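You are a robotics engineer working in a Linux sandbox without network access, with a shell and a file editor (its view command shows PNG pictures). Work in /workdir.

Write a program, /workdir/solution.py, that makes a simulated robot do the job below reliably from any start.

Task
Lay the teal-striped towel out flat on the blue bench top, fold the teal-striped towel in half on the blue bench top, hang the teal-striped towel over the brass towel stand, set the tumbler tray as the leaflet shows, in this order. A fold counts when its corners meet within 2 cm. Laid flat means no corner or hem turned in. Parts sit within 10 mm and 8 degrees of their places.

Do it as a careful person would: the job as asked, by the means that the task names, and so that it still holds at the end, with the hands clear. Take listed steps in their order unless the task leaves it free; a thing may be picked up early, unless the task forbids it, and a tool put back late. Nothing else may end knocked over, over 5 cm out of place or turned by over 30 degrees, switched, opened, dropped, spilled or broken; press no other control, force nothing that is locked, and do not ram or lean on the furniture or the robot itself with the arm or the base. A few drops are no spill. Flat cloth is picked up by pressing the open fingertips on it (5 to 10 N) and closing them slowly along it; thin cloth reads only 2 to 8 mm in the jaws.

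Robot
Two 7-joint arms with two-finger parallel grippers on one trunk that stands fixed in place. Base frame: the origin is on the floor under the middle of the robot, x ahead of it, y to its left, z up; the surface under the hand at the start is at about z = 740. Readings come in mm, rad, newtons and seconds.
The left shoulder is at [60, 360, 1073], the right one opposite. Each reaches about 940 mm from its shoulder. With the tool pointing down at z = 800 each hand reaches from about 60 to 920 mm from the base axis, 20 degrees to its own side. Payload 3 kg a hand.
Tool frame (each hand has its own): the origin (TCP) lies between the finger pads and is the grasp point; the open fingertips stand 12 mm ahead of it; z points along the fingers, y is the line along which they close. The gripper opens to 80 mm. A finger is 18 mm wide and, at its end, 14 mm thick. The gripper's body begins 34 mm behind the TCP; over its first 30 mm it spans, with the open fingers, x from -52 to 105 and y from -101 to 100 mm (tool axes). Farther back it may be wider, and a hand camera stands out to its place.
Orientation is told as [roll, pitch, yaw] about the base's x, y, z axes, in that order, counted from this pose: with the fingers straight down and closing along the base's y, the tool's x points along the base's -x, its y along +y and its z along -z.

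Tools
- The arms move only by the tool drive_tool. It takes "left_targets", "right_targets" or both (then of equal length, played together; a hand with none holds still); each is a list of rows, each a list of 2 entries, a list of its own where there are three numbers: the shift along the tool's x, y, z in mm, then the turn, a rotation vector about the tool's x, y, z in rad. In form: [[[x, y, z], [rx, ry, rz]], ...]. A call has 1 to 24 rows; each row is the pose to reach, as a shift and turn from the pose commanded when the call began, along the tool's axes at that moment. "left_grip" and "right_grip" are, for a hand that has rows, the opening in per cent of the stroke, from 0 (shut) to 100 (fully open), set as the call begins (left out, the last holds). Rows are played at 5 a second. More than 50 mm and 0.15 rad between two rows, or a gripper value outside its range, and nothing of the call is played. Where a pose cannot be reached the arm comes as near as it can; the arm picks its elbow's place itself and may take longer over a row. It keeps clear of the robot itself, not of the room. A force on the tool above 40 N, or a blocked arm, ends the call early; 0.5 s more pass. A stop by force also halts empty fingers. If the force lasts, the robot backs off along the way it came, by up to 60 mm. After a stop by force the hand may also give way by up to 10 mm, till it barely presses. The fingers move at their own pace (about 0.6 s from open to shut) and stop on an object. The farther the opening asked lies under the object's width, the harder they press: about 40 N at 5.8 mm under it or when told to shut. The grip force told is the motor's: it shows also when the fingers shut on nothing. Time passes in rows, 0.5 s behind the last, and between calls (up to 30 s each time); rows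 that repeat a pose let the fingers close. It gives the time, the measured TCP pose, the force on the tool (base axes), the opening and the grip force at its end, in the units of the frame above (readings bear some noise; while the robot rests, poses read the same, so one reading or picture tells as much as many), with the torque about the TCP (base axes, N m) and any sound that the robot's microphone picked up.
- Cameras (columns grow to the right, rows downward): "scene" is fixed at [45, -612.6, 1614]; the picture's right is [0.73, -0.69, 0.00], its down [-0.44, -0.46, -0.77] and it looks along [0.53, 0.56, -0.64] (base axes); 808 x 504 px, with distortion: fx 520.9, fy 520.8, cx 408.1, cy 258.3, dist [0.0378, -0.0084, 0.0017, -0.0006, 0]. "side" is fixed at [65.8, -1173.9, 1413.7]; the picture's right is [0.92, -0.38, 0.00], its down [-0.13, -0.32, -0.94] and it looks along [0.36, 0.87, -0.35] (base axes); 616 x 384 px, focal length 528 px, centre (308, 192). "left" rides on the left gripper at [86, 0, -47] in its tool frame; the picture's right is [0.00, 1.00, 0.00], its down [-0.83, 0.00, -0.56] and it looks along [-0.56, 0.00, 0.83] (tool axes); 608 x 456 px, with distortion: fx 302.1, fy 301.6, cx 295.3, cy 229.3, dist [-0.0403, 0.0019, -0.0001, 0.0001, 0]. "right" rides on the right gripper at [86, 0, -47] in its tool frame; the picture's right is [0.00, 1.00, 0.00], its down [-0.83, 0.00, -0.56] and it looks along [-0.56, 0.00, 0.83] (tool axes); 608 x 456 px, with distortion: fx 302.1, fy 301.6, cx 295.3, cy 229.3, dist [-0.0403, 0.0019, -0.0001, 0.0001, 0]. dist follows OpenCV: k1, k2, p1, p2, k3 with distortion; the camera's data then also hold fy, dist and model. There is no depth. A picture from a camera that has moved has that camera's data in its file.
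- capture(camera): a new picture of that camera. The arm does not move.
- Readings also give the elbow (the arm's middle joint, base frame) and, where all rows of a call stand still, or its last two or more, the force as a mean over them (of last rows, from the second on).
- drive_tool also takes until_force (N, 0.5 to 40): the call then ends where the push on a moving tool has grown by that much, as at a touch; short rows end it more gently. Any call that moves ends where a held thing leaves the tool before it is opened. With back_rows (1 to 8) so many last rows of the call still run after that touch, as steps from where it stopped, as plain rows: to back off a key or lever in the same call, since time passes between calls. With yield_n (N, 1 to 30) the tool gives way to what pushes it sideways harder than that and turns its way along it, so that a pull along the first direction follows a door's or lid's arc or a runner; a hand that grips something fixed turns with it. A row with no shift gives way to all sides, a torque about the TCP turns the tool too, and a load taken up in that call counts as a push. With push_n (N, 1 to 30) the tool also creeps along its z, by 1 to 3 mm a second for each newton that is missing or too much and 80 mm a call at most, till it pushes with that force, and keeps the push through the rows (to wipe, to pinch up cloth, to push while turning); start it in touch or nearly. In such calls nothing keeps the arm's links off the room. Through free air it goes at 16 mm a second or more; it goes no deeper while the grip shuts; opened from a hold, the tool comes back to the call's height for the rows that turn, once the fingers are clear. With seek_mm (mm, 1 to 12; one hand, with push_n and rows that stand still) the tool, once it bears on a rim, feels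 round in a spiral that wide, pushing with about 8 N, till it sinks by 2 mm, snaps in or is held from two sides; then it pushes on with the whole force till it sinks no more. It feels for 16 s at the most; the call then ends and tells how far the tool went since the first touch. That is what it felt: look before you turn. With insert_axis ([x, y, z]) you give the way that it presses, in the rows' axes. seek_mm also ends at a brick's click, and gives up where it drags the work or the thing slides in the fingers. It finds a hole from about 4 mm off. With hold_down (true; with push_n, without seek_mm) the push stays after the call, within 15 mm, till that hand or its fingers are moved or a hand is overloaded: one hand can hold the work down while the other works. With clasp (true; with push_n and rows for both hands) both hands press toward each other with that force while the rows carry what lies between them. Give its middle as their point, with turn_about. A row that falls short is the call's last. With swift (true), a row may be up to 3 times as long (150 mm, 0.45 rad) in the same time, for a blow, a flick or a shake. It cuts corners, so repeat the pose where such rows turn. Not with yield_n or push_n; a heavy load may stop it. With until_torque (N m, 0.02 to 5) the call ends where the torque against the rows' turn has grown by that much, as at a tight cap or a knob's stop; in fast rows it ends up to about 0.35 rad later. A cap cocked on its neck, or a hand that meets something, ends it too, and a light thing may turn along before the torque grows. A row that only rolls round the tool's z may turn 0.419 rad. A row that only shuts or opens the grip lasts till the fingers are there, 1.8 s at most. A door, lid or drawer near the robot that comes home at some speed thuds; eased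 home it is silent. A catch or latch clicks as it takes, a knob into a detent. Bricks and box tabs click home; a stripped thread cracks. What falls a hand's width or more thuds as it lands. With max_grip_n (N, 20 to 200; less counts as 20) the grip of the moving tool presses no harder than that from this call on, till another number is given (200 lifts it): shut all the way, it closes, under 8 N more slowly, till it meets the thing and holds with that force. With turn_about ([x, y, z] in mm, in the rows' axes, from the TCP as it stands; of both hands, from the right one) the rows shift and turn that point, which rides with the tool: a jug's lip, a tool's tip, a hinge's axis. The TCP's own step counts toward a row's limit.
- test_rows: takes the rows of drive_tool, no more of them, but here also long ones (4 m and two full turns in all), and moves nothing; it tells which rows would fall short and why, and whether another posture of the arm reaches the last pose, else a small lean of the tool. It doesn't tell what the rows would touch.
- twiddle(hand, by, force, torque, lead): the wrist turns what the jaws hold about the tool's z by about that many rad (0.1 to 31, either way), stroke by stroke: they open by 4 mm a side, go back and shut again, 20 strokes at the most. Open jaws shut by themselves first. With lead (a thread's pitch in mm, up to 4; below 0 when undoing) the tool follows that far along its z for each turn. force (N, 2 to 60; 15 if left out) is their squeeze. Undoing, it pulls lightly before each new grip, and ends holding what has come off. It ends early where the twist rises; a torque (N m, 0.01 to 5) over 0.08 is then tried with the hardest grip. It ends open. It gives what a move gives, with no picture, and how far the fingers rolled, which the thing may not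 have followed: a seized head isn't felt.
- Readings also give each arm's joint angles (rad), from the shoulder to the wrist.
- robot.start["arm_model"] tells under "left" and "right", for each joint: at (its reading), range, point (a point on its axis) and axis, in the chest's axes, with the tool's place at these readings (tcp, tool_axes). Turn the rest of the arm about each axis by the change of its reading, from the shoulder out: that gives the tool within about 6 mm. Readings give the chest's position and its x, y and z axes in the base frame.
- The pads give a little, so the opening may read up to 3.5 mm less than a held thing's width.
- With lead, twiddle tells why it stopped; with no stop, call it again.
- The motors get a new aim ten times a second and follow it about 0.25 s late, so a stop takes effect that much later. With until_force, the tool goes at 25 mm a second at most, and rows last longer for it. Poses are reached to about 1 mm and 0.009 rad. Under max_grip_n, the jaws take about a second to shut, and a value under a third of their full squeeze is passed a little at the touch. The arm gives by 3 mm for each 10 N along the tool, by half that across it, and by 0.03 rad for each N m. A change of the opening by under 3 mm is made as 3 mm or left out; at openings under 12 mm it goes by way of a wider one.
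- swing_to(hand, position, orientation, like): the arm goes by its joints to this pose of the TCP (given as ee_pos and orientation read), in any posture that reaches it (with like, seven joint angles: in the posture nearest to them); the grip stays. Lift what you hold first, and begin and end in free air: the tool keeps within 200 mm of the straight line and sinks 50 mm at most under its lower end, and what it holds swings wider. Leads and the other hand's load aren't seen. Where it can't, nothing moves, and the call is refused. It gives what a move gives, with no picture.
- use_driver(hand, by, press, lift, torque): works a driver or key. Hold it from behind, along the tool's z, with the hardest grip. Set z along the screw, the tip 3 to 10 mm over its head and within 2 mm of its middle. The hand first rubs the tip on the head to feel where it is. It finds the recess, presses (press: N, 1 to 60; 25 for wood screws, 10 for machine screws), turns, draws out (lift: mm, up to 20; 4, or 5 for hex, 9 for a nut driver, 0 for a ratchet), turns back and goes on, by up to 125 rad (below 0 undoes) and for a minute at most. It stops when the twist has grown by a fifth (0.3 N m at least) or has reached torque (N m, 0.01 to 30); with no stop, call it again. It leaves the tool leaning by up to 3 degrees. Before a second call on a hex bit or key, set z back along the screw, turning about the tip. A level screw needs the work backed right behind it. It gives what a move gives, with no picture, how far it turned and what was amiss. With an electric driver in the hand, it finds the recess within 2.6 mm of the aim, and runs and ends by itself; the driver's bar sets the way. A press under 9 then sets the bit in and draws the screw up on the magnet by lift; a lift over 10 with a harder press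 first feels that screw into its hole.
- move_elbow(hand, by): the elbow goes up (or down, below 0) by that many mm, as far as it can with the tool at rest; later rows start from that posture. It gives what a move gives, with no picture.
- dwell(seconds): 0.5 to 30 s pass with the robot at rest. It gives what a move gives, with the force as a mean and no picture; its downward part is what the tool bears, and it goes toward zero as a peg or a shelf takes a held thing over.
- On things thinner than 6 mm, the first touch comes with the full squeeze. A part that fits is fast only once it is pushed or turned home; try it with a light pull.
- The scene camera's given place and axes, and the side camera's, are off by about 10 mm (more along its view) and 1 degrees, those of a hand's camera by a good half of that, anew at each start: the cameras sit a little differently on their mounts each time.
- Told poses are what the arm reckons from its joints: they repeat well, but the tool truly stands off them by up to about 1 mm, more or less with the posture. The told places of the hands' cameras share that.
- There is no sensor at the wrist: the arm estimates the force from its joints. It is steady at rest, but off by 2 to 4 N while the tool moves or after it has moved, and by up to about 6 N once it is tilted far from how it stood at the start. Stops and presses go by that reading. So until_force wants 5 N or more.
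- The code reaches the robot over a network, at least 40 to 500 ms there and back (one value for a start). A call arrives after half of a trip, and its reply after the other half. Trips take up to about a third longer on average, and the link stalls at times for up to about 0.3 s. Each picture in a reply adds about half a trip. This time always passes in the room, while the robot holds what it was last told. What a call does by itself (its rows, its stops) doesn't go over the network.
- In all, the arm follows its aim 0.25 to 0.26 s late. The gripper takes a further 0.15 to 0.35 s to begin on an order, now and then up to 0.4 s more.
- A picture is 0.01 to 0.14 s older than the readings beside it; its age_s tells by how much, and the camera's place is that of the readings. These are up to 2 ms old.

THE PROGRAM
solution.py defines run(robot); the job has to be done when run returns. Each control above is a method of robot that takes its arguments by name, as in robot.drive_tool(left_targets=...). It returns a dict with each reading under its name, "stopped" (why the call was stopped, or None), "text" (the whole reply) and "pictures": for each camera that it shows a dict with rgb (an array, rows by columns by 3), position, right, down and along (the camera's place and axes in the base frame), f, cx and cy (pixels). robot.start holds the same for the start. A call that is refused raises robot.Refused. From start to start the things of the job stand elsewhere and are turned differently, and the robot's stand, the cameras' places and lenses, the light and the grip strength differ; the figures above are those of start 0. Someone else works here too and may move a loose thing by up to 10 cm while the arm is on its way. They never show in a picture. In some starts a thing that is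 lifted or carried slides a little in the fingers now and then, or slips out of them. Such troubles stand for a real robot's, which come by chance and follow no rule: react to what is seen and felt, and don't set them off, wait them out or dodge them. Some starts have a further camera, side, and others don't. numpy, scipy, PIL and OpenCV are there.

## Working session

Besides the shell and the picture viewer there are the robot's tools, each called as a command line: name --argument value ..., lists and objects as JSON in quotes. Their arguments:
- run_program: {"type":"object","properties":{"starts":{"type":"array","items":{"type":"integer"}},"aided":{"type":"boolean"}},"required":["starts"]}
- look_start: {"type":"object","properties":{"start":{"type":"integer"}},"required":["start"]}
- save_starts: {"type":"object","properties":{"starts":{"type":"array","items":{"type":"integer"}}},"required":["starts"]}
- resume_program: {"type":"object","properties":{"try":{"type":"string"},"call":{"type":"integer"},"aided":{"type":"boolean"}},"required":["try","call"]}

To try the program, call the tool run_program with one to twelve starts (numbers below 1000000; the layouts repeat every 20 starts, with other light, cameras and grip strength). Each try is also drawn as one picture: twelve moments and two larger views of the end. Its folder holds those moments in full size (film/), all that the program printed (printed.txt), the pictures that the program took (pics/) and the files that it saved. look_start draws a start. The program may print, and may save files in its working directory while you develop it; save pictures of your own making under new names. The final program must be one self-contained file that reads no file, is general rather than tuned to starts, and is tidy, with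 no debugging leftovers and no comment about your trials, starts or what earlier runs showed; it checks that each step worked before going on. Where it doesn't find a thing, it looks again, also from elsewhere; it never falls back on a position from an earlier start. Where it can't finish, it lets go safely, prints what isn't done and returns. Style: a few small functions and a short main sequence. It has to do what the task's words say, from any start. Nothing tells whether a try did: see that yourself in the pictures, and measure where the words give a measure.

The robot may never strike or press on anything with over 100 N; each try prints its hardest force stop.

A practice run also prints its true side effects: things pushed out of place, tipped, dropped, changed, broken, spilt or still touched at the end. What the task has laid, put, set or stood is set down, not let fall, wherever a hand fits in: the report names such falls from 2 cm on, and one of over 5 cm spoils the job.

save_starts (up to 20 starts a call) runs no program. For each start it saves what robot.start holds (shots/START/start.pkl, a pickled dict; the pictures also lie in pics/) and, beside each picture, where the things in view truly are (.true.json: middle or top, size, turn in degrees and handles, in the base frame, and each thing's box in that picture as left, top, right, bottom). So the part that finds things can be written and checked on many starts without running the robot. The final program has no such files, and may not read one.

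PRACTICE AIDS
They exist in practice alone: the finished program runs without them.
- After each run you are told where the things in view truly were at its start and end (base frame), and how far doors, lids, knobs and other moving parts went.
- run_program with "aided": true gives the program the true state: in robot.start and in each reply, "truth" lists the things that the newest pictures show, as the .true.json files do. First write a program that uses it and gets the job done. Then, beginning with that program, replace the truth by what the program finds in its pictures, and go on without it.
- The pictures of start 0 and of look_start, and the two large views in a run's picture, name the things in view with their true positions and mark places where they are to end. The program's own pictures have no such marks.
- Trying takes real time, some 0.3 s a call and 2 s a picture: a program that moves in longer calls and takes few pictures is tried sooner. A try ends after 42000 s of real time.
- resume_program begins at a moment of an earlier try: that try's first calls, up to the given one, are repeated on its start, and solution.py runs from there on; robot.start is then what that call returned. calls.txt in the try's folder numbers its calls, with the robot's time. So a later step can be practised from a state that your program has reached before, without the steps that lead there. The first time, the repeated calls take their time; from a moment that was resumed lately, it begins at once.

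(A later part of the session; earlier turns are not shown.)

```bash
cd /workdir && cp solution.py solution_final_107.py && cp -r src src_ctx14 && ls runs/107_start1201/ runs/107_start1201/film && ls runs/107_start1201/pics | wc -l && head -30 runs/107_start1201/calls.txt && cat tmp/pt.py && cat tmp/pp.py
```

```text
runs/107_start1201/:
calls.txt
film
film.png
pics
printed.txt
solution.py

runs/107_start1201/film:
00_0s.png
01_36s.png
02_79s.png
03_108s.png
04_160s.png
05_226s.png
06_318s.png
07_441s.png
08_610s.png
09_721s.png
10_847s.png
11_963s.png
160
1 0.2 s capture
2 0.8 s capture
3 3.5 s drive_tool
4 3.9 s capture
5 4.4 s capture
6 7.2 s drive_tool
7 7.6 s capture
8 8.1 s capture
9 12.8 s drive_tool
10 13.2 s capture
11 13.7 s capture
12 19.5 s test_rows
13 21.1 s drive_tool
14 21.5 s test_rows
15 24.4 s drive_tool
16 24.7 s capture
17 25.5 s test_rows
18 26.1 s test_rows
19 30.5 s drive_tool
20 30.8 s capture
21 32.3 s drive_tool
22 36.1 s drive_tool
23 37.4 s drive_tool
24 39.8 s drive_tool
25 42.1 s drive_tool
26 42.5 s test_rows
27 45.4 s drive_tool
28 45.7 s capture
29 46.4 s test_rows
30 50.0 s drive_tool
# pt.py scale cols run:t,t,t  -> pictures nearest these times (t+ = next one)
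exec(open('/workdir/tmp/rv.py').read())
sc,cols=float(sys.argv[1]),int(sys.argv[2]); ims=[]
for a in sys.argv[3:]:
    r,ts=a.split(':')
    for t in ts.split(','):
        fs=sorted((f for f in glob.glob(f'/workdir/runs/{r}/pics/*.png')),key=lambda f:int(os.path.basename(f).split('_')[0]))
        n=at(r,float(t.rstrip('+-'))); i=[int(os.path.basename(f).split('_')[0]) for f in fs].index(n)+t.count('+')-t.count('-')
        im=cv2.resize(cv2.imread(fs[i]),(608,456)); cv2.putText(im,r[-4:]+':'+t+' '+os.path.basename(fs[i])[:-4],(5,22),0,.7,(0,0,255),2); ims.append(cv2.resize(im,None,fx=sc,fy=sc,interpolation=cv2.INTER_AREA))
tile(ims,cols)
import cv2,glob,sys,numpy as np
# pp.py scale cols run:n,n,n run:n
sc,cols=float(sys.argv[1]),int(sys.argv[2]); ims=[]
for a in sys.argv[3:]:
    r,ns=a.split(':')
    for n in ns.split(','):
        f=glob.glob(f'/workdir/runs/{r}/pics/{int(n):03d}_*.png')[0]; im=cv2.resize(cv2.imread(f),(608,456)); cv2.putText(im,r[-3:]+':'+n,(5,22),0,.7,(0,0,255),2); ims.append(im)
while len(ims)%cols: ims.append(ims[0]*0)
cv2.imwrite('/workdir/tmp/s.png',cv2.resize(np.vstack([np.hstack(ims[i:i+cols]) for i in range(0,len(ims),cols)]),None,fx=sc,fy=sc,interpolation=cv2.INTER_AREA))
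```

View /workdir/runs/107_start1201/film.png

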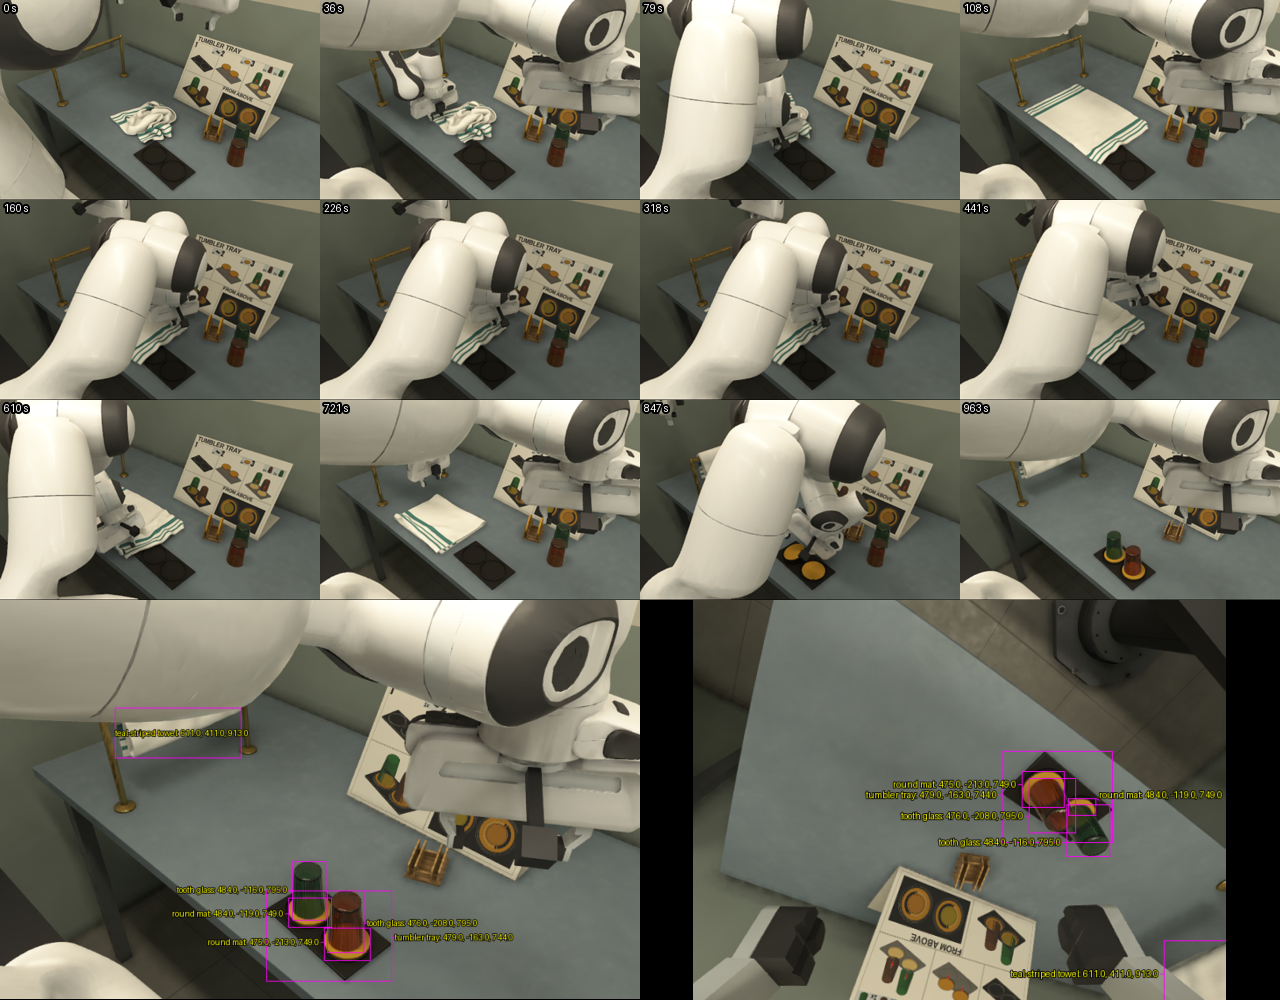

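```bash
cd /workdir && cat src/p5.py
```

```text
# ---------------------------------------------------------------- folding it

# The hands' way as they lift the hem: the shares of their shift and turn, least x, z, the share of their lean.
TURN = [(0, 0.1, 400, 850, 0.7), (0.1, 0.3, 430, 910, 0), (0.6, 0.6, 430, 1170, 0), (1, 1, 430, 1235, 0)]
# The hands' way (x from the lower hem, z) as they lay the towel away from the robot and fold it back.
FOLD = [(-45, 1235), (-40, 1212), (50, 1186), (100, 1146), (280, 980)]
FOLD_BACK = [(215, 930), (115, 860)]
FOLD_END = [(56, 800), (32, 774)]
OVERLAP = np.array([-4, 1, -1.4])          # the upper layer has the longer way round the rail
GIVE_WAY = np.array([6, 20, 45, -18, 0, 0])  # the left hand leans out of the right arm's way


def find_hem(cell):
    """The grasps at the two corners of the flat towel's right hem."""
    guess = put([[0, -160, 0]], cell.towel)[0]
    view = overview(cell, guess, 420)
    near, far = (find_corner(view, corner_model, corner, guess, 200) for corner in (NEAR_RIGHT, FAR_RIGHT))
    if min(near.score, far.score) < 0.45 or abs(apart(near.place, far.place) - HEM_GAP) > 45:
        raise Setback("the towel's hem was not found")
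    yaw = bearing(far.place - near.place)
    cell.towel = np.array([*(near.place + far.place)[:2] / 2 + (HALF_TOWEL[1] - INSET) * unit(yaw + 90), yaw])
    return Grasp(corner_model(-1), near.place, -90, drag=16), Grasp(corner_model(1), far.place, 90)


def hem_shift(cell, near, far):
    """The least slide of the towel that gives both hands room at its hem; None if it needs none."""
    def room(shift):
        left = approach("left", near.place + shift, near.turn)
        right = approach("right", far.place + shift, far.turn, 10)
        return min(cell.clearance("left", [*left, left[-1] + GIVE_WAY], near.opening),
                   cell.clearance("right", right, far.opening))
    back = np.linspace(0, np.clip(near.place[0] - cell.front - 15, 0, 120), 9)
    shifts = lattice(-back, range(0, 221, 20), [0])
    rooms = np.array([room(shift) for shift in shifts])
    best = np.argmax(np.minimum(rooms, 25) - 0.02 * np.linalg.norm(shifts, axis=1))
    return shifts[best, :2] if rooms[0] < min(12, rooms[best] - 5) else None


def turn_path(cell, place):
    """Lift the towel by its hem and turn it until the hem faces the robot."""
    start, end = held(cell)[0], np.array([*put([[FOLD[0][0], 0, 0]], place)[0, :2], place[2]])
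    leans = cell.poses()[:, 3:5]
    waypoints = []
    for moved, turned, least_x, z, lean in TURN:
        middle = start + (end - start) * [moved, moved, turned]
        middle[0] = max(middle[0], least_x)
        waypoints.append(both(middle, 0, z, HEM_GAP - 12, *leans * lean))
    return waypoints + fold_path(place)[:1]


def fold_path(place, steps=FOLD):
    return [both(place, along, z, HEM_GAP - 5) for along, z in steps]


def plan_fold(cell):
    """The place for the middle of the lower hem, with room to pinch the crease later."""
    def path(place):
        return fold_path(place, FOLD + FOLD_BACK + [(10, BENCH + 30), (220, BENCH + 20)])
    places = lattice(max(cell.front + 30, 280) + np.arange(0, 81, 20),
                     cell.places["stand"][1] - np.array([295, 275, 315, 335]), [0])
    return choose(places, lambda place: path_room(cell, path(place), 66),
                  lambda place: cell.reaches(split(turn_path(cell, place) + fold_path(place))), "fold the towel")


def hem_corners(views, make_model, hem, span):
    """The grasps at the left and right corner of a hem that faces the robot, each from its own view."""
    guesses = put([[INSET, HEM_GAP / 2, hem[2]], [INSET, -HEM_GAP / 2, hem[2]]], hem)
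    return [relocate(view, Grasp(make_model(side), guess, 90 * side), span)
            for view, side, guess in zip(views, (-1, 1), guesses)]


def spots_of(grasps):
    return np.array([grasp.place[:2] for grasp in grasps])


def hem_place(grasps):
    left, right = spots_of(grasps)
    yaw = bearing(left - right) - 90
    return np.array([*((left + right) / 2 - INSET * unit(yaw)), yaw])


def lay_lower_half(cell):
    """Lay the lower half of the held towel down, anew if its hem is not straight; gives its corners."""
    for _ in range(3):
        hem = plan_fold(cell)
        carry(cell, turn_path(cell, hem), hold=4)
        carry(cell, fold_path(hem), step=42)
        cell.raise_elbow("left")
        carry(cell, fold_path(hem, FOLD_BACK), step=20)
        views = [cell.look(hand) for hand in HANDS]
        with suppress(Setback):
            lower = hem_corners(views, corner_model, hem, 60)
            blunt = [bluntness(view, grasp.place, side) for view, grasp, side in zip(views, lower, (-1, 1))]
            gap = np.linalg.norm(np.subtract(*spots_of(lower)))
            DEBUG(cell, "lower", hem, hem_place(lower), np.array(blunt), gap.round())
            if max(blunt) < BLUNT and abs(gap - HEM_GAP) < 15:
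                return lower
    raise Setback("a corner of the hem stays turned in")


def fold_over(cell):
    """Fold the held hem onto the other, whose corners are noted before they get covered."""
    cell.lower_corners = None
    lower = lay_lower_half(cell)
    cell.towel = hem_place(lower)
    carry(cell, fold_path(cell.towel + OVERLAP, FOLD_END), step=15)
    cell.lower_corners = spots_of(lower)
    release(cell, -unit(cell.towel[2]))


def upper_corners(cell):
    """A view of the folded towel, and the grasps at its two upper corners."""
    view = overview(cell, put([[100, 0, 0]], cell.towel)[0], 380 + 40 * (cell.setbacks % 3))
    return view, hem_corners([view, view], upper_model, cell.towel, 120)


def check_fold(cell):
    """Tells whether the corners of the fold meet; if not, folds it anew."""
    upper = upper_corners(cell)[1]
    DEBUG(cell, "fold error", (spots_of(upper) - cell.lower_corners).ravel(), cell.towel)
    if np.linalg.norm(spots_of(upper) - cell.lower_corners, axis=1).max() < 15:
        return True
    for hand, grasp in zip(HANDS, upper):
        pinch(cell, hand, grasp._replace(model=corner_model(-SIDE[hand])))
    return fold_over(cell)


def fold_step(cell):
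    """Tells whether the towel lies folded hem to hem; if not, does the next thing toward that."""
    if cell.lower_corners is not None:
        return check_fold(cell)
    near, far = find_hem(cell)
    shift = hem_shift(cell, near, far)
    if shift is not None:
        spot = put([[0, -110, 0]], cell.towel)[0, :2]
        cell.towel = cell.towel + [*shift, 0]
        return slide(cell, "left", [(spot, spot + shift)], 70)
    pinch(cell, "left", near, (0, 10))
    cell.move({"left": [cell.pose("left") + GIVE_WAY]})
    cell.raise_elbow("left")
    pinch(cell, "right", far, (10, 0, 20))
    return fold_over(cell)


# ---------------------------------------------------------------- hanging it

# The cloth's way over the rail: how far on its near side (-y), z, the turn against the rail and
# the share of the left hand's lean.
DRAPE = [(140, 1180, 0, 0), (-36, 1180, 5, 0), (-36, 1090, 5, 0), (-16, 1018, 0, 0.15),
         (20, 1006, 0, 0.4), (48, 976, 0, 0.75), (54, 938, 0, 1)]


def drape_path(cell, gap, lean, roll):
    """Poses in which the cloth leaves both hands' fingertips along one line. At a far stand
    the hands lean away from the robot, for reach."""
    stand = cell.places["stand"]
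    far = ramp(stand[0], 560, 710)
    waypoints = []
    for aside, z, turn, share in DRAPE:
        place = put([[-15 * far, -aside, stand[2] - 90 + turn]], stand)[0]
        poses = both(place, 0, z, gap, (-lean * share, far * (20 - 10 * share)), (roll, 0))
        poses[1, 5] -= 20 * far
        waypoints.append(np.array([backed_off(pose, 20) for pose in poses]))
    return waypoints


def hang_path(cell, lean, roll):
    """Lift the towel by its crease, turn it along the rail, drape it and draw back."""
    start, gap = held(cell)
    drape = drape_path(cell, gap - 4, lean, roll)
    lift = both(start, -30, 950, gap - 2)
    end = np.array([*drape[0][:, :2].mean(0), -90])
    turn = [both(start + (end - start) * [1, moved, turned], -20, z, gap - 4, *drape[0][:, 3:5] * turned)
            for moved, turned, z in ((0.2, 0.3, 1100), (0.5, 0.65, 1170))]
    return [lift] + turn + drape + [np.array([backed_off(pose, 70) for pose in drape[-1]])]


def lift_to_rail(cell):
    """Bring the held towel beside the rail, the right hand leaning no more than its reach calls
    for; gives the rest of the way."""
    rolls = (45, 60, 75) if apart(cell.places["stand"], SHOULDER["right"]) < 985 else (75,)
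    first = 0
    for path in [hang_path(cell, lean, roll) for roll in rolls for lean in (32, 42, 24)]:
        if cell.reaches(split(path[first:])):
            with suppress(OutOfReach):
                carry(cell, path[first:4], least=5, hold=3)
                return path[4:]
            first = 3
    raise OutOfReach("there is no room to hang the towel")


def hangs(cell):
    """Whether the towel covers the rail and none of it lies on the bench beside the stand."""
    stand = cell.places["stand"]
    view = overview(cell, stand, 560)
    on, off = lattice(range(-100, 101, 20), [0], [RAIL + 10]), lattice(range(-120, 121, 20), (-130, -90, 90), [CLOTH])
    DEBUG(cell, "hangs %.2f" % score([view], [("cloth", on, off)], stand))
    return score([view], [("cloth", on, off)], stand) > 0.7


def hang_step(cell):
    """Take the folded towel by its crease, drape it over the rail and tell whether it hangs there."""
    view, upper = upper_corners(cell)
    cell.towel = hem = hem_place(upper)
    for hand, side in SIDE.items():
        place = put([[TOWEL_LENGTH / 2 - CREASE_INSET, side * HEM_GAP / 2, hem[2] + 180]], hem)[0]
        pinch(cell, hand, relocate(view, Grasp(crease_model(side), place, 90 * side, 66, 26, 6.5), 40))
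    over, *drape, back = lift_to_rail(cell)
    DEBUG(cell, "carried", cell.width("left"), cell.width("right"), cell.pose("right"))
    carry(cell, [over], step=20, least=5, hold=4)
    carry(cell, drape, step=20)
    cell.move(split(drape[-1:]), 40, hold=4)
    cell.pinching.clear()
    cell.move(split([back]), step=15)
    return hangs(cell)
```

```bash
cd /workdir && cat src/p4.py
```

```text
# ------------------------------------------------------------ handling cloth

# A place of the towel to pinch: how it looks, the hand's yaw against the place's, the fingers'
# opening before the pinch, how far the hand moves along the place's x while they shut, and the
# least thickness that they must then hold.
Grasp = namedtuple("Grasp", "model place turn opening drag least", defaults=(36, 0, 2))
# One hand's way as it trails the towel toward its own side: y, height and the hand's pitch.
TRAIL = [(-130, 570, -45), (130, 320, -15), (160, 100, 0)]
SKIM = 1.8                                 # fingertips would jar on the bare bench, and stay this far over it


def both(place, along, z, gap, left=(0, 0), right=(0, 0)):
    """Poses of both hands, `gap` apart across a place's x, cameras outward, with (roll, pitch)."""
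    spots = put([[along, gap / 2, z], [along, -gap / 2, z]], place)
    return np.array([[*spots[0], *left, place[2] - 90], [*spots[1], *right, place[2] + 90]])


def split(waypoints, names=HANDS):
    return dict(zip(names, np.swapaxes(waypoints, 0, 1)))


def held(cell):
    """The place midway between the hands, and the gap between them."""
    left, right = cell.poses()[:, :2]
    return np.array([*(left + right) / 2, wrap(bearing(left - right) - 90)]), np.linalg.norm(left - right)


def path_room(cell, waypoints, opening=20):
    paths = split(between(waypoints, 30))
    return min(cell.clearance(hand, paths[hand], opening, ["tray"]) for hand in HANDS)


def carry(cell, waypoints, step=30, least=1, **options):
    """Move both hands, which must still hold the towel afterwards."""
    touched = cell.move(split(waypoints), step=step, **options)
    if min(map(cell.width, HANDS)) < least:
        raise Setback("the towel slipped out of the fingers")
    return touched


def approach(hand, place, turn=0, pitch=0):
    """The hand's way down to cloth that lies at a place, ending just over it."""
    height = CLOTH + 9 * abs(np.sin(np.radians(pitch)))
    tips = hand_pose(place, height, wrap(place[2] + turn, MID_YAW[hand]), pitch)
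    return np.array([backed_off(tips, distance) for distance in (112, 50, 17)])


def tip_height(pose, opening):
    """How far the lower fingertip is above the bench."""
    return pose[2] - abs(axes_of(pose)[2]) @ [9, opening / 2 + 14, 12] - BENCH


def press(cell, hand, shifts, opening, force, **options):
    """Move the fingertips by these shifts, pressed straight down unless the bench is bare under
    them. One jolt, as they meet something hard, is let pass."""
    pose = cell.pose(hand)
    path = {hand: [shifted(pose, *shift) for shift in shifts]}
    if tip_height(pose, cell.width(hand)) > SKIM + 1:
        options.update(push_n=force, insert_axis=(-axes_of(pose)[2]).tolist())
    with suppress(Setback):
        return cell.move(path, opening, **options)
    cell.move(path, opening, **options)


def touch_down(cell, hand, way, opening, force):
    """Follow an approach, slowly at its end, until the fingertips press on what lies there."""
    lowest = shifted(way[2], dz=SKIM - tip_height(way[2], opening))
    cell.move({hand: way[1:2]})
    cell.move({hand: [way[2], lowest]}, step=3, until_force=10)
    DEBUG(cell, "touch %.1f" % tip_height(cell.pose(hand), cell.width(hand)), cell.pose(hand)[3:5])
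    press(cell, hand, [(0, 0)], opening, force, hold=1)


def relocate(view, grasp, span):
    place, fit = locate([view], grasp.model, grasp.place, span, 24)
    if fit < 0.5:
        raise Setback("the towel is not where it was seen")
    return grasp._replace(place=place)


def inward(view, place):
    """The direction from a place at the towel's edge to its bulk."""
    circle = ring(40, CLOTH)
    return unit(bearing(shown([view], "cloth", circle + [*place[:2], 0]) @ circle))


def close_on(cell, hand, way, grasp, force):
    """Go down to the cloth and shut the fingers along it; tells whether they hold it."""
    drag = grasp.drag * unit(grasp.place[2])
    touch_down(cell, hand, way, grasp.opening, force)
    press(cell, hand, [drag], 0, force, step=6, hold=3, max_grip_n=200)
    if cell.width(hand) > grasp.least:
        cell.pinching.add(hand)
        return True
    DEBUG(cell, "missed", hand, cell.pose(hand), grasp.place, cell.width(hand))
    if cell.width(hand) > 1:               # too little: spread out again what was gathered
        press(cell, hand, [-drag], grasp.opening, 7, step=6, hold=2)
    cell.move({hand: [backed_off(cell.pose(hand), 40)]}, grasp.opening)
    return False


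def pinch(cell, hand, grasp, pitches=(0, 10, 20, 30), twists=(0, 20, -20)):
    """Pinch the cloth after a close look at it. A leaning hand takes it farther from its edge;
    so does one that has missed, which also presses harder."""
    misses = 0
    for _ in range(6):
        ways = [approach(hand, grasp.place, grasp.turn + twist, pitch) for twist in twists for pitch in pitches]
        way = cell.go(hand, ways, grasp.opening, "pinch the towel", enough=12)
        view = cell.look(hand)
        expected, grasp = grasp.place, relocate(view, grasp, 30)
        dx, dy, turn = grasp.place - expected
        if np.hypot(dx, dy) < 12 and abs(turn) < 15:
            way = shifted(way, *((3 * misses + 7 * ramp(way[0, 4], 10, 30)) * inward(view, grasp.place)))
            if close_on(cell, hand, way + [dx, dy, 0, 0, 0, turn], grasp, 12 if misses else 10):
                return
            misses += 1
    raise Setback("the fingers did not catch the towel")


def slide(cell, hand, strokes, opening, force=7, step=12, turns=(0, -25, 25, -65, 65, -105, 105), over=()):
    """Press the fingertips on something flat and draw them along the first stroke that has room."""
    def way(stroke, turn, pitch):
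        downs = [approach(hand, [*spot, MID_YAW[hand]], turn, pitch) for spot in stroke]
        return np.array([*downs[0], *(down[-1] for down in downs[1:]), downs[-1][0]])

    ways = [way(stroke, turn, pitch) for stroke in strokes for turn in turns for pitch in (0, 15, 30, 42)]
    way = cell.go(hand, ways, opening, "slide it", over, 10)
    touch_down(cell, hand, way, opening, force)
    press(cell, hand, (way[3:-1] - way[2])[:, :2], opening, force, step=step)
    cell.move({hand: way[-1:]})


def pinch_loose(cell, hand, grasp):
    """Pinch cloth that lies loosely, along either thread; if the hand has no room, draw the cloth clear."""
    for _ in range(3):
        with suppress(OutOfReach):
            return pinch(cell, hand, grasp, twists=(0, 90, -90, 20, -20, 70, -70))
        shift = 50 * unit(bearing(free_middle(cell) + [40, 0, 0] - grasp.place))
        spots = put([[along, 0, 0] for along in range(0, 126, 25)], grasp.place)[:, :2]
        slide(cell, hand, [(spot, spot + shift) for spot in spots], 0)
        grasp = grasp._replace(place=grasp.place + [*shift, 0])
    raise Setback("there is no room to pinch the towel")


def release(cell, outward, names=HANDS):
    """Let go of corners so that they fall outward, and rise."""
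    away = shifted(cell.poses(names), *(22 * outward))
    cell.pinching -= set(names)
    with suppress(OutOfReach):
        cell.move(split([away], names), 44, step=5)
        cell.move(split([shifted(away, dz=35)], names))


def trail(cell, hand):
    """Let the towel hang from one hand and lay it across the bench, its lowest corner first."""
    side, cell.towel = SIDE[hand], free_middle(cell)
    cell.park(OTHER[hand])
    way = [hand_pose(cell.towel[:2] + [0, side * y], BENCH + z, -90 * side, pitch) for y, z, pitch in TRAIL]
    if cell.pose(hand)[2] < BENCH + 90:
        cell.move({hand: [backed_off(cell.pose(hand), 90)]})
    cell.move({hand: cell.route(hand, way) or way[:1]}, step=30, hold=4)
    cell.move({hand: way[1:]}, step=20)


def put_down(cell, names):
    """Lower the cloth in these hands to the bench and let go of it."""
    poses = cell.poses(names)
    poses[:, 2] = CLOTH + 28
    cell.move(split([poses], names), step=5, until_force=8)
    release(cell, -unit(0), names)


def lay_down(cell):
    """After a setback: lay what the hands still hold of the towel on the free part of the bench."""
    names = [hand for hand in HANDS if hand in cell.pinching and cell.width(hand) > 1]
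    if not names:
        return
    heights = cell.poses(names)[:, 2] - BENCH
    if heights.max() > 120 and len(names) == 1:
        trail(cell, names[0])
    elif heights.max() > 120:
        cell.towel, gap = free_middle(cell), min(held(cell)[1], 300)
        cell.move(split([shifted(cell.poses(), dz=max(400 - heights.min(), 0)),
                         both(cell.towel, 120, BENCH + 400, gap), both(cell.towel, -30, BENCH + 100, gap)]), step=25)
    put_down(cell, names)


# ------------------------------------------------------------ laying it flat

# The towel's own frame has x across it and y along it. Its corners by their signs:
CORNERS = NEAR_LEFT, NEAR_RIGHT, FAR_LEFT, FAR_RIGHT = (-1, 1), (-1, -1), (1, 1), (1, -1)
HALF_TOWEL = np.array([TOWEL_WIDTH, TOWEL_LENGTH]) / 2
HEM_GAP, EDGE_GAP = 2 * (HALF_TOWEL - INSET)  # between the corners' pinch points
BLUNT = 12                                 # a corner that lacks more of its tip is turned in
# The hands' way as they lay the towel down toward the robot: x in its frame, z and their lean back.
LAY = [(185, 1030, 20), (145, 1002, 20), (20, 885, 10), (-75, 800, 0), (-103, 772, 0)]
# The opened fingers' shifts after that, which brush the edge flat: in x, inward and in z.
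SWEEP = [(-25, 4, -8), (-52, 7, -10), (-28, 7, 35)]


def side_of(corner):
    return -corner[0] * corner[1]


def find_corner(view, make_model, corner, middle, span=240):
    """The best match for one corner of a towel that lies round a spot, if possible with its hem aside."""
    guess = np.array([*(middle[:2] + [0, 100 * corner[1]]), -90 * corner[1] - 12])
    for turn in (32, 80):
        match = locate([view], make_model(side_of(corner)), guess, span, turn)
        if match.score > 0.6:
            break
    return match


def slack(spots):
    """For each corner and each other one, the shift away from it that a flat towel calls for."""
    flat = np.array(CORNERS) * (HALF_TOWEL - INSET)
    spans = spots[:, None] - spots
    lengths = np.linalg.norm(spans, axis=2)
    short = np.maximum(np.linalg.norm(flat[:, None] - flat, axis=2) - lengths, 0)
    return spans * (short / np.maximum(lengths, 1))[..., None]


def bluntness(view, place, side):
    """How much is missing from the tip of a corner that ought to be square."""
    ticks = np.arange(-18, 60, 1.5)
    points = put(patch(side, ticks, ticks), place)
    mask = (shown([view], "cloth", points) > 0.5).reshape(len(ticks), -1)
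    parts = cv2.connectedComponents(cv2.morphologyEx(mask.astype(np.uint8), cv2.MORPH_CLOSE, None))[1].ravel()
    cloth = points[parts == np.bincount(parts, mask.ravel()).argmax(), :2]
    u, v = (cloth @ -unit(place[2] + turn + np.arange(-20, 21, 4)) for turn in (0, 90 * side))
    return (u.max(0) + v.max(0) - (u + v).max(0)).min()


def bench_room(cell, places, without=()):
    """How far the flat towel, at each place, keeps from the things on the bench and from its edge."""
    points = cell.obstacles(without)
    offsets = points[None, points[:, 2] < BENCH + 45, :2] - places[:, None, :2]
    local = np.stack([(offsets * unit(places[:, 2] + turn).T[:, None]).sum(-1) for turn in (0, 90)], -1)
    to_edge = put(outline(*HALF_TOWEL, 0, 2), places)[..., 0].min(1) - cell.front
    return np.minimum(box_distance(local, -HALF_TOWEL, HALF_TOWEL).min(1), to_edge)


def lay_path(cell, place, gap=434):
    """The left hand leans away from the rail, the right one from its own shoulder, as far as needed."""
    left, right = both(place, LAY[-1][0], 0, gap)[:, :2]
    left_pitch = np.interp(cell.places["stand"][1] - left[1], [75, 92, 112, 132], [45, 35, 20, 0])
    right_pitch = np.interp(apart(right, SHOULDER["right"]), [250, 320], [30, 0])
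    return [both(place, along, z, gap, (lean, left_pitch), (-lean, right_pitch)) for along, z, lean in LAY]


def sweep_path(poses):
    left, right = poses
    return [np.array([shifted(left, dx, -dy, dz), shifted(right, dx, dy, dz)]) for dx, dy, dz in SWEEP]


def plan_flat(cell, lift):
    """The place to lay the towel, between the stand and the other things. After a lift by its
    diagonal, the end next to the stand must leave room for a hand."""
    def path(place):
        poses = lay_path(cell, place)
        away = [shifted(poses[-1], -22, 0, dz) for dz in (0, 35)]
        return poses + (sweep_path(poses[-1]) if lift == "edge" else away)
    beside = cell.places["stand"][1] - TOWEL_LENGTH / 2
    places = lattice(cell.front + np.arange(170, 275, 10), beside - np.arange(50, 150, 5), [0])
    cramp = np.linalg.norm(places[:, :2] - [130, 220] - SHOULDER["right"][:2], axis=1)
    merit = (0.5 * np.minimum(bench_room(cell, places), 25) + np.minimum(bench_room(cell, places, ["tray"]), 15)
             + 0.2 * np.minimum(cramp, 290) - 0.05 * places[:, 0] - 0.05 * abs(places[:, 1] - beside + 90)
             - (lift == "diagonal") * 5 * np.maximum(places[:, 1] - beside + 85, 0))
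    return choose(places[np.argsort(-merit)], lambda place: path_room(cell, path(place)),
                  lambda place: cell.reaches(split(path(place))), "lay the towel out", enough=8)


def bare_right_corner(cell, spot):
    """The grasp at the towel's right corner, which is drawn out if pleats lie on it."""
    for tries_left in (2, 1, 0):
        view = peek(cell, "right", spot)
        place, fit = find_corner(view, tip_model, NEAR_RIGHT, spot[:2] + [0, 140], 160)
        if fit < 0.5:
            raise Setback("the towel's second corner does not show")
        tip = put(patch(-1, [18], [1]), place)[0, :2]
        spot = np.maximum(tip + 45 * unit(place[2] + 90), [cell.front + 12, -np.inf])
        if not tries_left or score([view], [stripe_cue(-1, (20, 28, 36, 44))], place) > 0.25:
            return Grasp(tip_model(-1), place, 0)
        slide(cell, "right", [(tip, spot)], 0, turns=place[2] - MID_YAW["right"] + np.array([-90, -65, 90, 0]))


def take_near_edge(cell, view, middle):
    """Pinch the left corner and draw it aside, out of the right hand's way; pinch the right corner."""
    left, right = (find_corner(view, tip_model, corner, middle) for corner in (NEAR_LEFT, NEAR_RIGHT))
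    if left.score < 0.5:
        raise Setback("no corner of the towel shows")
    pinch_loose(cell, "left", Grasp(tip_model(1), left.place, 0))
    y = cell.places["stand"][1] - 145
    distinct = right.score > 0.6 and apart(right.place, left.place) > 60
    other = right.place if distinct else np.array([cell.front + 100, y - 300])
    x = max(left.place[0], 340, other[0] + np.sqrt(max(250 ** 2 - (y - other[1]) ** 2, 0)))
    cell.move({"left": [backed_off(cell.pose("left"), 40), hand_pose([x, y], BENCH + 90, -90)]}, step=25)
    pinch(cell, "right", bare_right_corner(cell, other))


def spread(cell, place):
    """Lift the towel by the two ends in the hands, stretch it and lay it down at a place."""
    clear = np.array([backed_off(pose, 60) for pose in cell.poses()])
    aside = min(cell.places["stand"][1] - 150 - clear[0, 1], 0)
    high = np.array([hand_pose([np.clip(x, 380, 680), y + aside], max(z, BENCH + 280), yaw)
                     for x, y, z, _, _, yaw in clear])
    past_rail = clear + (high - clear) * [0.4, 0.8, 0.4, 0.4, 0.4, 0]
    carry(cell, [clear, past_rail, high, both(place, 100, BENCH + 380, np.clip(held(cell)[1], 250, 390))])
    taut = carry(cell, [both(place, 100, BENCH + 380, 442)], step=5, until_force=10)
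    if held(cell)[1] < 340:
        raise Setback("the hands hold too short a piece of the towel")
    path = lay_path(cell, place, held(cell)[1] - 10 * taut - 4)
    carry(cell, path[:1], hold=2)
    carry(cell, path[1:], step=20)


def sweep_off(cell):
    """Let go of an edge that was pinched from its far side, and would stay turned in."""
    poses = cell.poses()
    *brush, up = sweep_path(poses)
    cell.move(split([poses]), max(map(cell.width, HANDS)) + 12, hold=2)
    cell.pinching.clear()
    cell.move(split(brush), step=6)
    cell.move(split([up]), 44)


def end_grasp(place, turn=0):
    return Grasp(end_model(), place, turn, 44)


def take_any_end(cell, view):
    """Pinch whatever sticks out of the heap; tells with which hand."""
    for place, fit in search([view], end_model(), bench_spots(cell)[::3], range(0, 360, 20), 4):
        hand = "left" if place[1] > 60 else "right"
        if fit > 0.5:
            with suppress(Setback):
                cell.park(OTHER[hand])
                pinch(cell, hand, end_grasp(place, wrap(place[2], MID_YAW[hand], 180) - place[2]))
                return hand
    raise Setback("no end of the towel could be taken")


def take_lowest_corner(cell, hand):
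    """Trail the towel from the other hand, and pinch the corner that hung lowest."""
    trail(cell, OTHER[hand])
    guess = np.array([*(cell.towel[:2] + [0, 110 * SIDE[hand]]), -90 * SIDE[hand]])
    place, fit = locate([peek(cell, hand, guess)], end_model(), guess, 150, 60)
    if fit < 0.5:
        raise Setback("the towel's end does not show")
    pinch_loose(cell, hand, end_grasp(place))


def take_diagonal(cell, view):
    """Get two opposite corners of any heap into the hands. Spread by them, the towel bares a long edge."""
    hand = take_any_end(cell, view)
    take_lowest_corner(cell, OTHER[hand])
    put_down(cell, [hand])
    take_lowest_corner(cell, hand)


def stripe_shown(view, place, side):
    """How many pixels show of the broad stripe that begins near a corner."""
    parts = cv2.connectedComponents((view.maps["teal"] > 0.5).astype(np.uint8))[1]
    pixels = view.pixels(put(patch(side, range(56, 84, 3)), place))
    columns, rows = np.clip(pixels, 0, np.flip(parts.shape) - 1).astype(int).T
    return max((np.sum(parts == part) for part in set(parts[rows, columns]) - {0}), default=0)


def follow_edge(view, place, side):
    """Trace the shade along the long edge that begins at a corner. Gives the share of the edge
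    that shows, and roughly the place of the corner at its other end."""
    along, across = np.arange(80, EDGE_GAP, 3), np.arange(-60, 160, 1.5)
    points = put(patch(side, along, across), place).reshape(len(along), -1, 3)
    light = np.nan_to_num(view.read(view.logs(), points)[..., 2])
    steps = ramp(np.roll(light, -3, 1) - light, 0.015, 0.06) * np.roll(shown([view], "cloth", points), -4, 1)
    sums = np.where(abs(across) < 9, 0, -np.inf)
    for row in steps:
        sums = np.maximum(sums, maximum_filter1d(sums, 3) - 0.15) + row
    bend = side * bearing([EDGE_GAP, across[sums.argmax()]])
    end = place[:2] + (EDGE_GAP - 10) * unit(place[2] + bend)
    return sums.max() / len(along), np.array([*end, place[2] + 1.5 * bend + 180])


def find_long_edge(cell, view):
    """The left and right grasp at a long edge with an open corner, if there is one. The more
    shows of the edge and of its corners' broad stripes, the less lies on top of it."""
    edges, least = [], 0.88 if cell.lifts[-2:] == 2 * ["edge"] else 0.5
    for side, ahead in itertools.product((1, -1), (-90, 90)):
        yaws = ahead + np.arange(-54, 55, 6)
        for place, fit in search([view], corner_model(side, 2.2), bench_spots(cell), yaws, 2):
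            share, guess = follow_edge(view, place, side)
            corner = locate([view], corner_model(-side, 2.2), guess, 50, 36)
            end = locate([view], end_model(), guess, 70, 48)
            square = corner.score > 0.7
            if share > least and fit > 0.55 and (square or end.score > 0.55):
                second = Grasp(tip_model(-side), corner.place, 0) if square else end_grasp(end.place)
                stripes = (fit * stripe_shown(view, place, side)
                           + square * corner.score * stripe_shown(view, corner.place, -side))
                doubt = 1 if square or side * ahead > 0 else 4     # on the robot's side it may be a mere crease
                grasps = [Grasp(tip_model(side), place, 0), second]
                edges.append((stripes * share ** 8 / doubt, grasps[::-np.sign(ahead)]))
    return max(edges, key=lambda edge: edge[0])[1] if edges else None


def untuck(cell, spots, index, size):
    """Stroke the towel inward beside a corner that is turned under, so that it rolls out, and back."""
    inward = unit(cell.towel[2] + bearing(-np.array(CORNERS[index])))
    tip = spots[index ^ 1] + spots[index ^ 2] - spots[index ^ 3] - INSET * np.sqrt(2) * inward
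    starts = [tip + (1.5 * size + extra) * inward for extra in (38, 60, 90)]
    slide(cell, HANDS[index % 2], [(start, start + (2 * size + 25) * inward, start) for start in starts], 0)


def smooth(cell, hand, spot, pull):
    """Draw a corner outward until the ridge behind it is gone, pressing as near it as there is room."""
    shift, along = pull * (1 + 6 / np.linalg.norm(pull)), unit(bearing(pull))
    shift[0] = max(shift[0], cell.front + 15 - spot[0])
    aside = unit(wrap(bearing(pull) + 90, bearing(cell.towel[:2] - spot), 180))
    starts = [spot + off * aside - back * along for off in (0, 25, 50, 80) for back in (0, 15, 30, 60)]
    slide(cell, hand, [(start, start + shift) for start in starts], 0)


def slide_clear(cell, place):
    """Draw the flat towel off what it lies on, as far as the stand allows; tells whether it did."""
    shifts = lattice(range(-20, 21, 5), range(0, 81, 5), [0])
    room = bench_room(cell, place + shifts)
    free = bench_room(cell, place + shifts, set(cell.bodies) - {"stand"}) > 6
    best = np.argmax(np.minimum(room, 6) - 0.05 * np.linalg.norm(shifts, axis=1) + 100 * free)
    needed = bench_room(cell, place[None])[0] < min(-4, room[best] - 12)
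    if needed:
        spots = put([[0, along, 0] for along in (215, 190, 160)], place)[:, :2]
        slide(cell, "left", [(spot, spot + shifts[best, :2]) for spot in spots], 70)
    return needed


def touch_up(cell, spots, blunt):
    """Tells whether an outspread towel lies quite flat and free; if not, mends its worst flaw."""
    cell.towel = np.array([*spots.mean(0), bearing(np.array(CORNERS)[:, 1] @ spots) - 90])
    short = np.linalg.norm(slack(spots), axis=2)
    pulls = slack(spots)[range(4), short.argmax(1)]
    overhang = cell.front + INSET - 2 - spots[:2, 0]
    if overhang.max() > 0:
        worst = overhang.argmax()
        return smooth(cell, HANDS[worst], spots[worst + 2], np.array([overhang[worst] + 12, 0]))
    worst = blunt.argmax()
    if blunt[worst] > BLUNT:
        return untuck(cell, spots, worst, max(blunt[worst], short[worst].max()))
    if short.max() < 10:
        return not slide_clear(cell, cell.towel)
    room = np.linalg.norm(cell.obstacles()[:, None, :2] - spots - pulls, axis=2).min(0)
    merit = short.sum(1) + np.minimum(room, 50) - [0, 0, 5, 5] - 1000 * (short.max(1) < 10)
    worst = merit.argmax()
    return smooth(cell, HANDS[worst % 2], spots[worst], pulls[worst])


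def lay_anew(cell, view):
    """Lift the towel and lay it down: an untouched heap by its two near corners, any other by a
    long edge or, if none shows or that has not helped, by a diagonal."""
    untouched = not cell.lifts and cell.setbacks < 2
    edge = not untouched and cell.lifts[-5:] != 5 * ["edge"] and find_long_edge(cell, view)
    lift = "corners" if untouched else "edge" if edge else "diagonal"
    place, cell.touch_ups = plan_flat(cell, lift), 0
    if untouched:
        take_near_edge(cell, view, cell.towel)
    cell.lifts.append(lift)
    if lift == "diagonal":
        take_diagonal(cell, view)
    for hand, grasp in zip(HANDS, edge or ()):
        pinch_loose(cell, hand, grasp)
    cell.towel = place
    spread(cell, place)
    return sweep_off(cell) if edge else release(cell, -unit(0))


def flat_step(cell):
    """Tells whether the towel lies flat; if not, does the next thing toward that."""
    view = overview(cell, cell.towel)
    places, fits = map(np.array, zip(*(find_corner(view, corner_model, corner, cell.towel) for corner in CORNERS)))
    short = np.linalg.norm(slack(places[:, :2]), axis=2)
    DEBUG(cell, 'flat', np.round(fits, 2).tolist(), short.max(1), places[:, :2].ravel())
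    if fits.min() > 0.45 and short.max() < (90 if cell.touch_ups < 6 else 10):
        blunt = np.array([bluntness(view, place, side_of(corner)) for place, corner in zip(places, CORNERS)])
        DEBUG(cell, 'blunt', blunt)
        edge_turned_under = max(short[0, 2], short[1, 3]) > 30 + 2 * blunt.max()
        if not edge_turned_under:
            cell.touch_ups += 1
            with suppress(OutOfReach):
                return touch_up(cell, places[:, :2], blunt)
    return lay_anew(cell, view)
```

```bash
cd /workdir && cat tmp/rv.py; ls runs/107_start1201/pics | grep png | tr '\n' ' '; grep capture runs/107_start1201/calls.txt | awk '{printf "%s:%s ",$1,$2}'
```

```text
# offline views of run pictures
import pickle,time,glob,json,sys
exec(''.join(open(f).read() for f in sorted(glob.glob('/workdir/src/p[1-9].py'))))
np.set_printoptions(precision=1,suppress=True,linewidth=200)
sys.path.insert(0,'/workdir'); from lib0 import pic
NOM=np.array([[0,1,0],[-0.829,0,-0.559],[-0.559,0,0.829]]).T
def pose_of(p):
    R=np.column_stack([p[k] for k in('right','down','along')])@NOM.T
    return np.r_[p['position']-R@CAMERA,Rotation.from_matrix(R@np.diag([-1,1,-1])).as_euler('xyz',degrees=True)]
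def st(run): return pickle.load(open(f'/workdir/runs/{run}/survey.pkl','rb'))
def view(run,n,opening=80,base=None):
    f=glob.glob(f'/workdir/runs/{run}/pics/{n:03d}_*t.png')[0]; h=f[:-4].split('_')[-1]; d=st(base or run); p=pic(f)
    return View(p,d['mounts'][h]).classify(d['tints'][h],pose_of(p),opening)
def ortho(v,c,hx=200,hy=300,res=1.0,z=CLOTH,name=None):
    xs=c[0]+np.arange(hx,-hx,-res); ys=c[1]+np.arange(hy,-hy,-res)
    P=lattice(xs,ys,[z]).reshape(len(xs),len(ys),3)
    im=np.nan_to_num(v.read(v.rgb.astype('f4') if name is None else v.maps[name]*255,P)).astype('u1')
    im=np.ascontiguousarray(im[...,::-1]) if name is None else cv2.cvtColor(im,cv2.COLOR_GRAY2BGR)
    def to(xy): return (int(round((ys[0]-xy[1])/res)),int(round((xs[0]-xy[0])/res)))
    return im,to
def tile(ims,cols,out='/workdir/tmp/s.png'):
    ims=list(ims)
    while len(ims)%cols: ims.append(ims[0]*0)
    cv2.imwrite(out,np.vstack([np.hstack(ims[i:i+cols]) for i in range(0,len(ims),cols)]))
import re,os
def at(run,t):
    "picture number of the last capture at or before time t"
    ts=[float(l.split()[1]) for l in open(f'/workdir/runs/{run}/calls.txt') if 'capture' in l]
    ns=sorted(int(os.path.basename(f).split('_')[0]) for f in glob.glob(f'/workdir/runs/{run}/pics/*.png') if not os.path.basename(f).startswith('000'))
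    assert len(ts)==len(ns),(run,len(ts),len(ns))
    return ns[int(np.argmin(abs(np.array(ts)-t)))]
def flats(pattern):
    for f in sorted(glob.glob(f'/workdir/runs/{pattern}/log.txt')):
        run=f.split('/')[-2]
        for l in open(f):
            m=re.match(r'\[ *([\d.]+)\] flat \[(.*?)\] \[(.*?)\] \[(.*?)\]',l)
            if m: yield run,float(m[1]),np.array(eval(m[2])),np.array(m[3].split(),float),np.array(m[4].split(),float).reshape(4,2)
000_left.png 000_right.png 000_scene.png 000_side.png 001_left.png 002_right.png 004_left.png 005_right.png 008_left.png 009_right.png 012_left.png 013_right.png 019_left.png 025_left.png 035_right.png 048_right.png 051_right.png 071_left.png 086_left.png 101_left.png 115_left.png 129_left.png 143_left.png 156_left.png 162_left.png 173_left.png 187_left.png 200_left.png 213_left.png 226_left.png 239_left.png 253_left.png 257_left.png 269_left.png 282_left.png 295_left.png 308_left.png 320_left.png 336_left.png 349_left.png 354_left.png 371_right.png 374_right.png 392_left.png 397_left.png 400_left.png 408_right.png 411_right.png 422_left.png 423_right.png 431_left.png 436_left.png 440_left.png 447_right.png 465_left.png 470_right.png 473_right.png 489_right.png 492_right.png 495_right.png 498_right.png 514_right.png 517_right.png 520_right.png 523_right.png 536_right.png 539_right.png 543_right.png 546_right.png 549_right.png 552_right.png 565_right.png 568_right.png 571_right.png 575_right.png 578_right.png 581_right.png 584_right.png 587_right.png 592_left.png 1:0.2 2:0.8 4:3.9 5:4.4 7:7.6 8:8.1 10:13.2 11:13.7 16:24.7 20:30.8 28:45.7 38:63.8 41:66.4 56:107.6 68:129.3 80:150.8 92:172.4 104:194.2 116:215.9 128:237.6 133:246.4 143:265.3 155:287.0 167:308.8 179:330.0 191:351.5 203:374.3 215:396.4 219:404.2 230:424.7 242:446.3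 254:469.5 266:492.6 278:514.1 293:542.5 305:565.4 310:574.2 326:602.8 329:605.0 345:646.6 350:651.0 353:654.3 361:669.8 364:672.1 374:697.4 375:698.0 383:712.7 388:716.5 391:721.2 398:736.2 415:780.3 420:786.4 423:790.0 438:818.0 441:820.4 444:824.0 447:826.3 462:854.1 465:856.5 468:860.3 471:864.6 484:888.6 487:891.0 490:894.9 493:898.7 496:902.6 499:907.2 512:930.2 515:933.7 518:937.5 521:941.4 524:945.2 527:948.7 530:952.3 533:956.2 538:962.5 
```

```bash
cd /workdir && python3 tmp/pp.py 0.8 3 107_start1201:71,86,101,156,162,253,257,295,336,349,354,392
```

```text
(no output)
```

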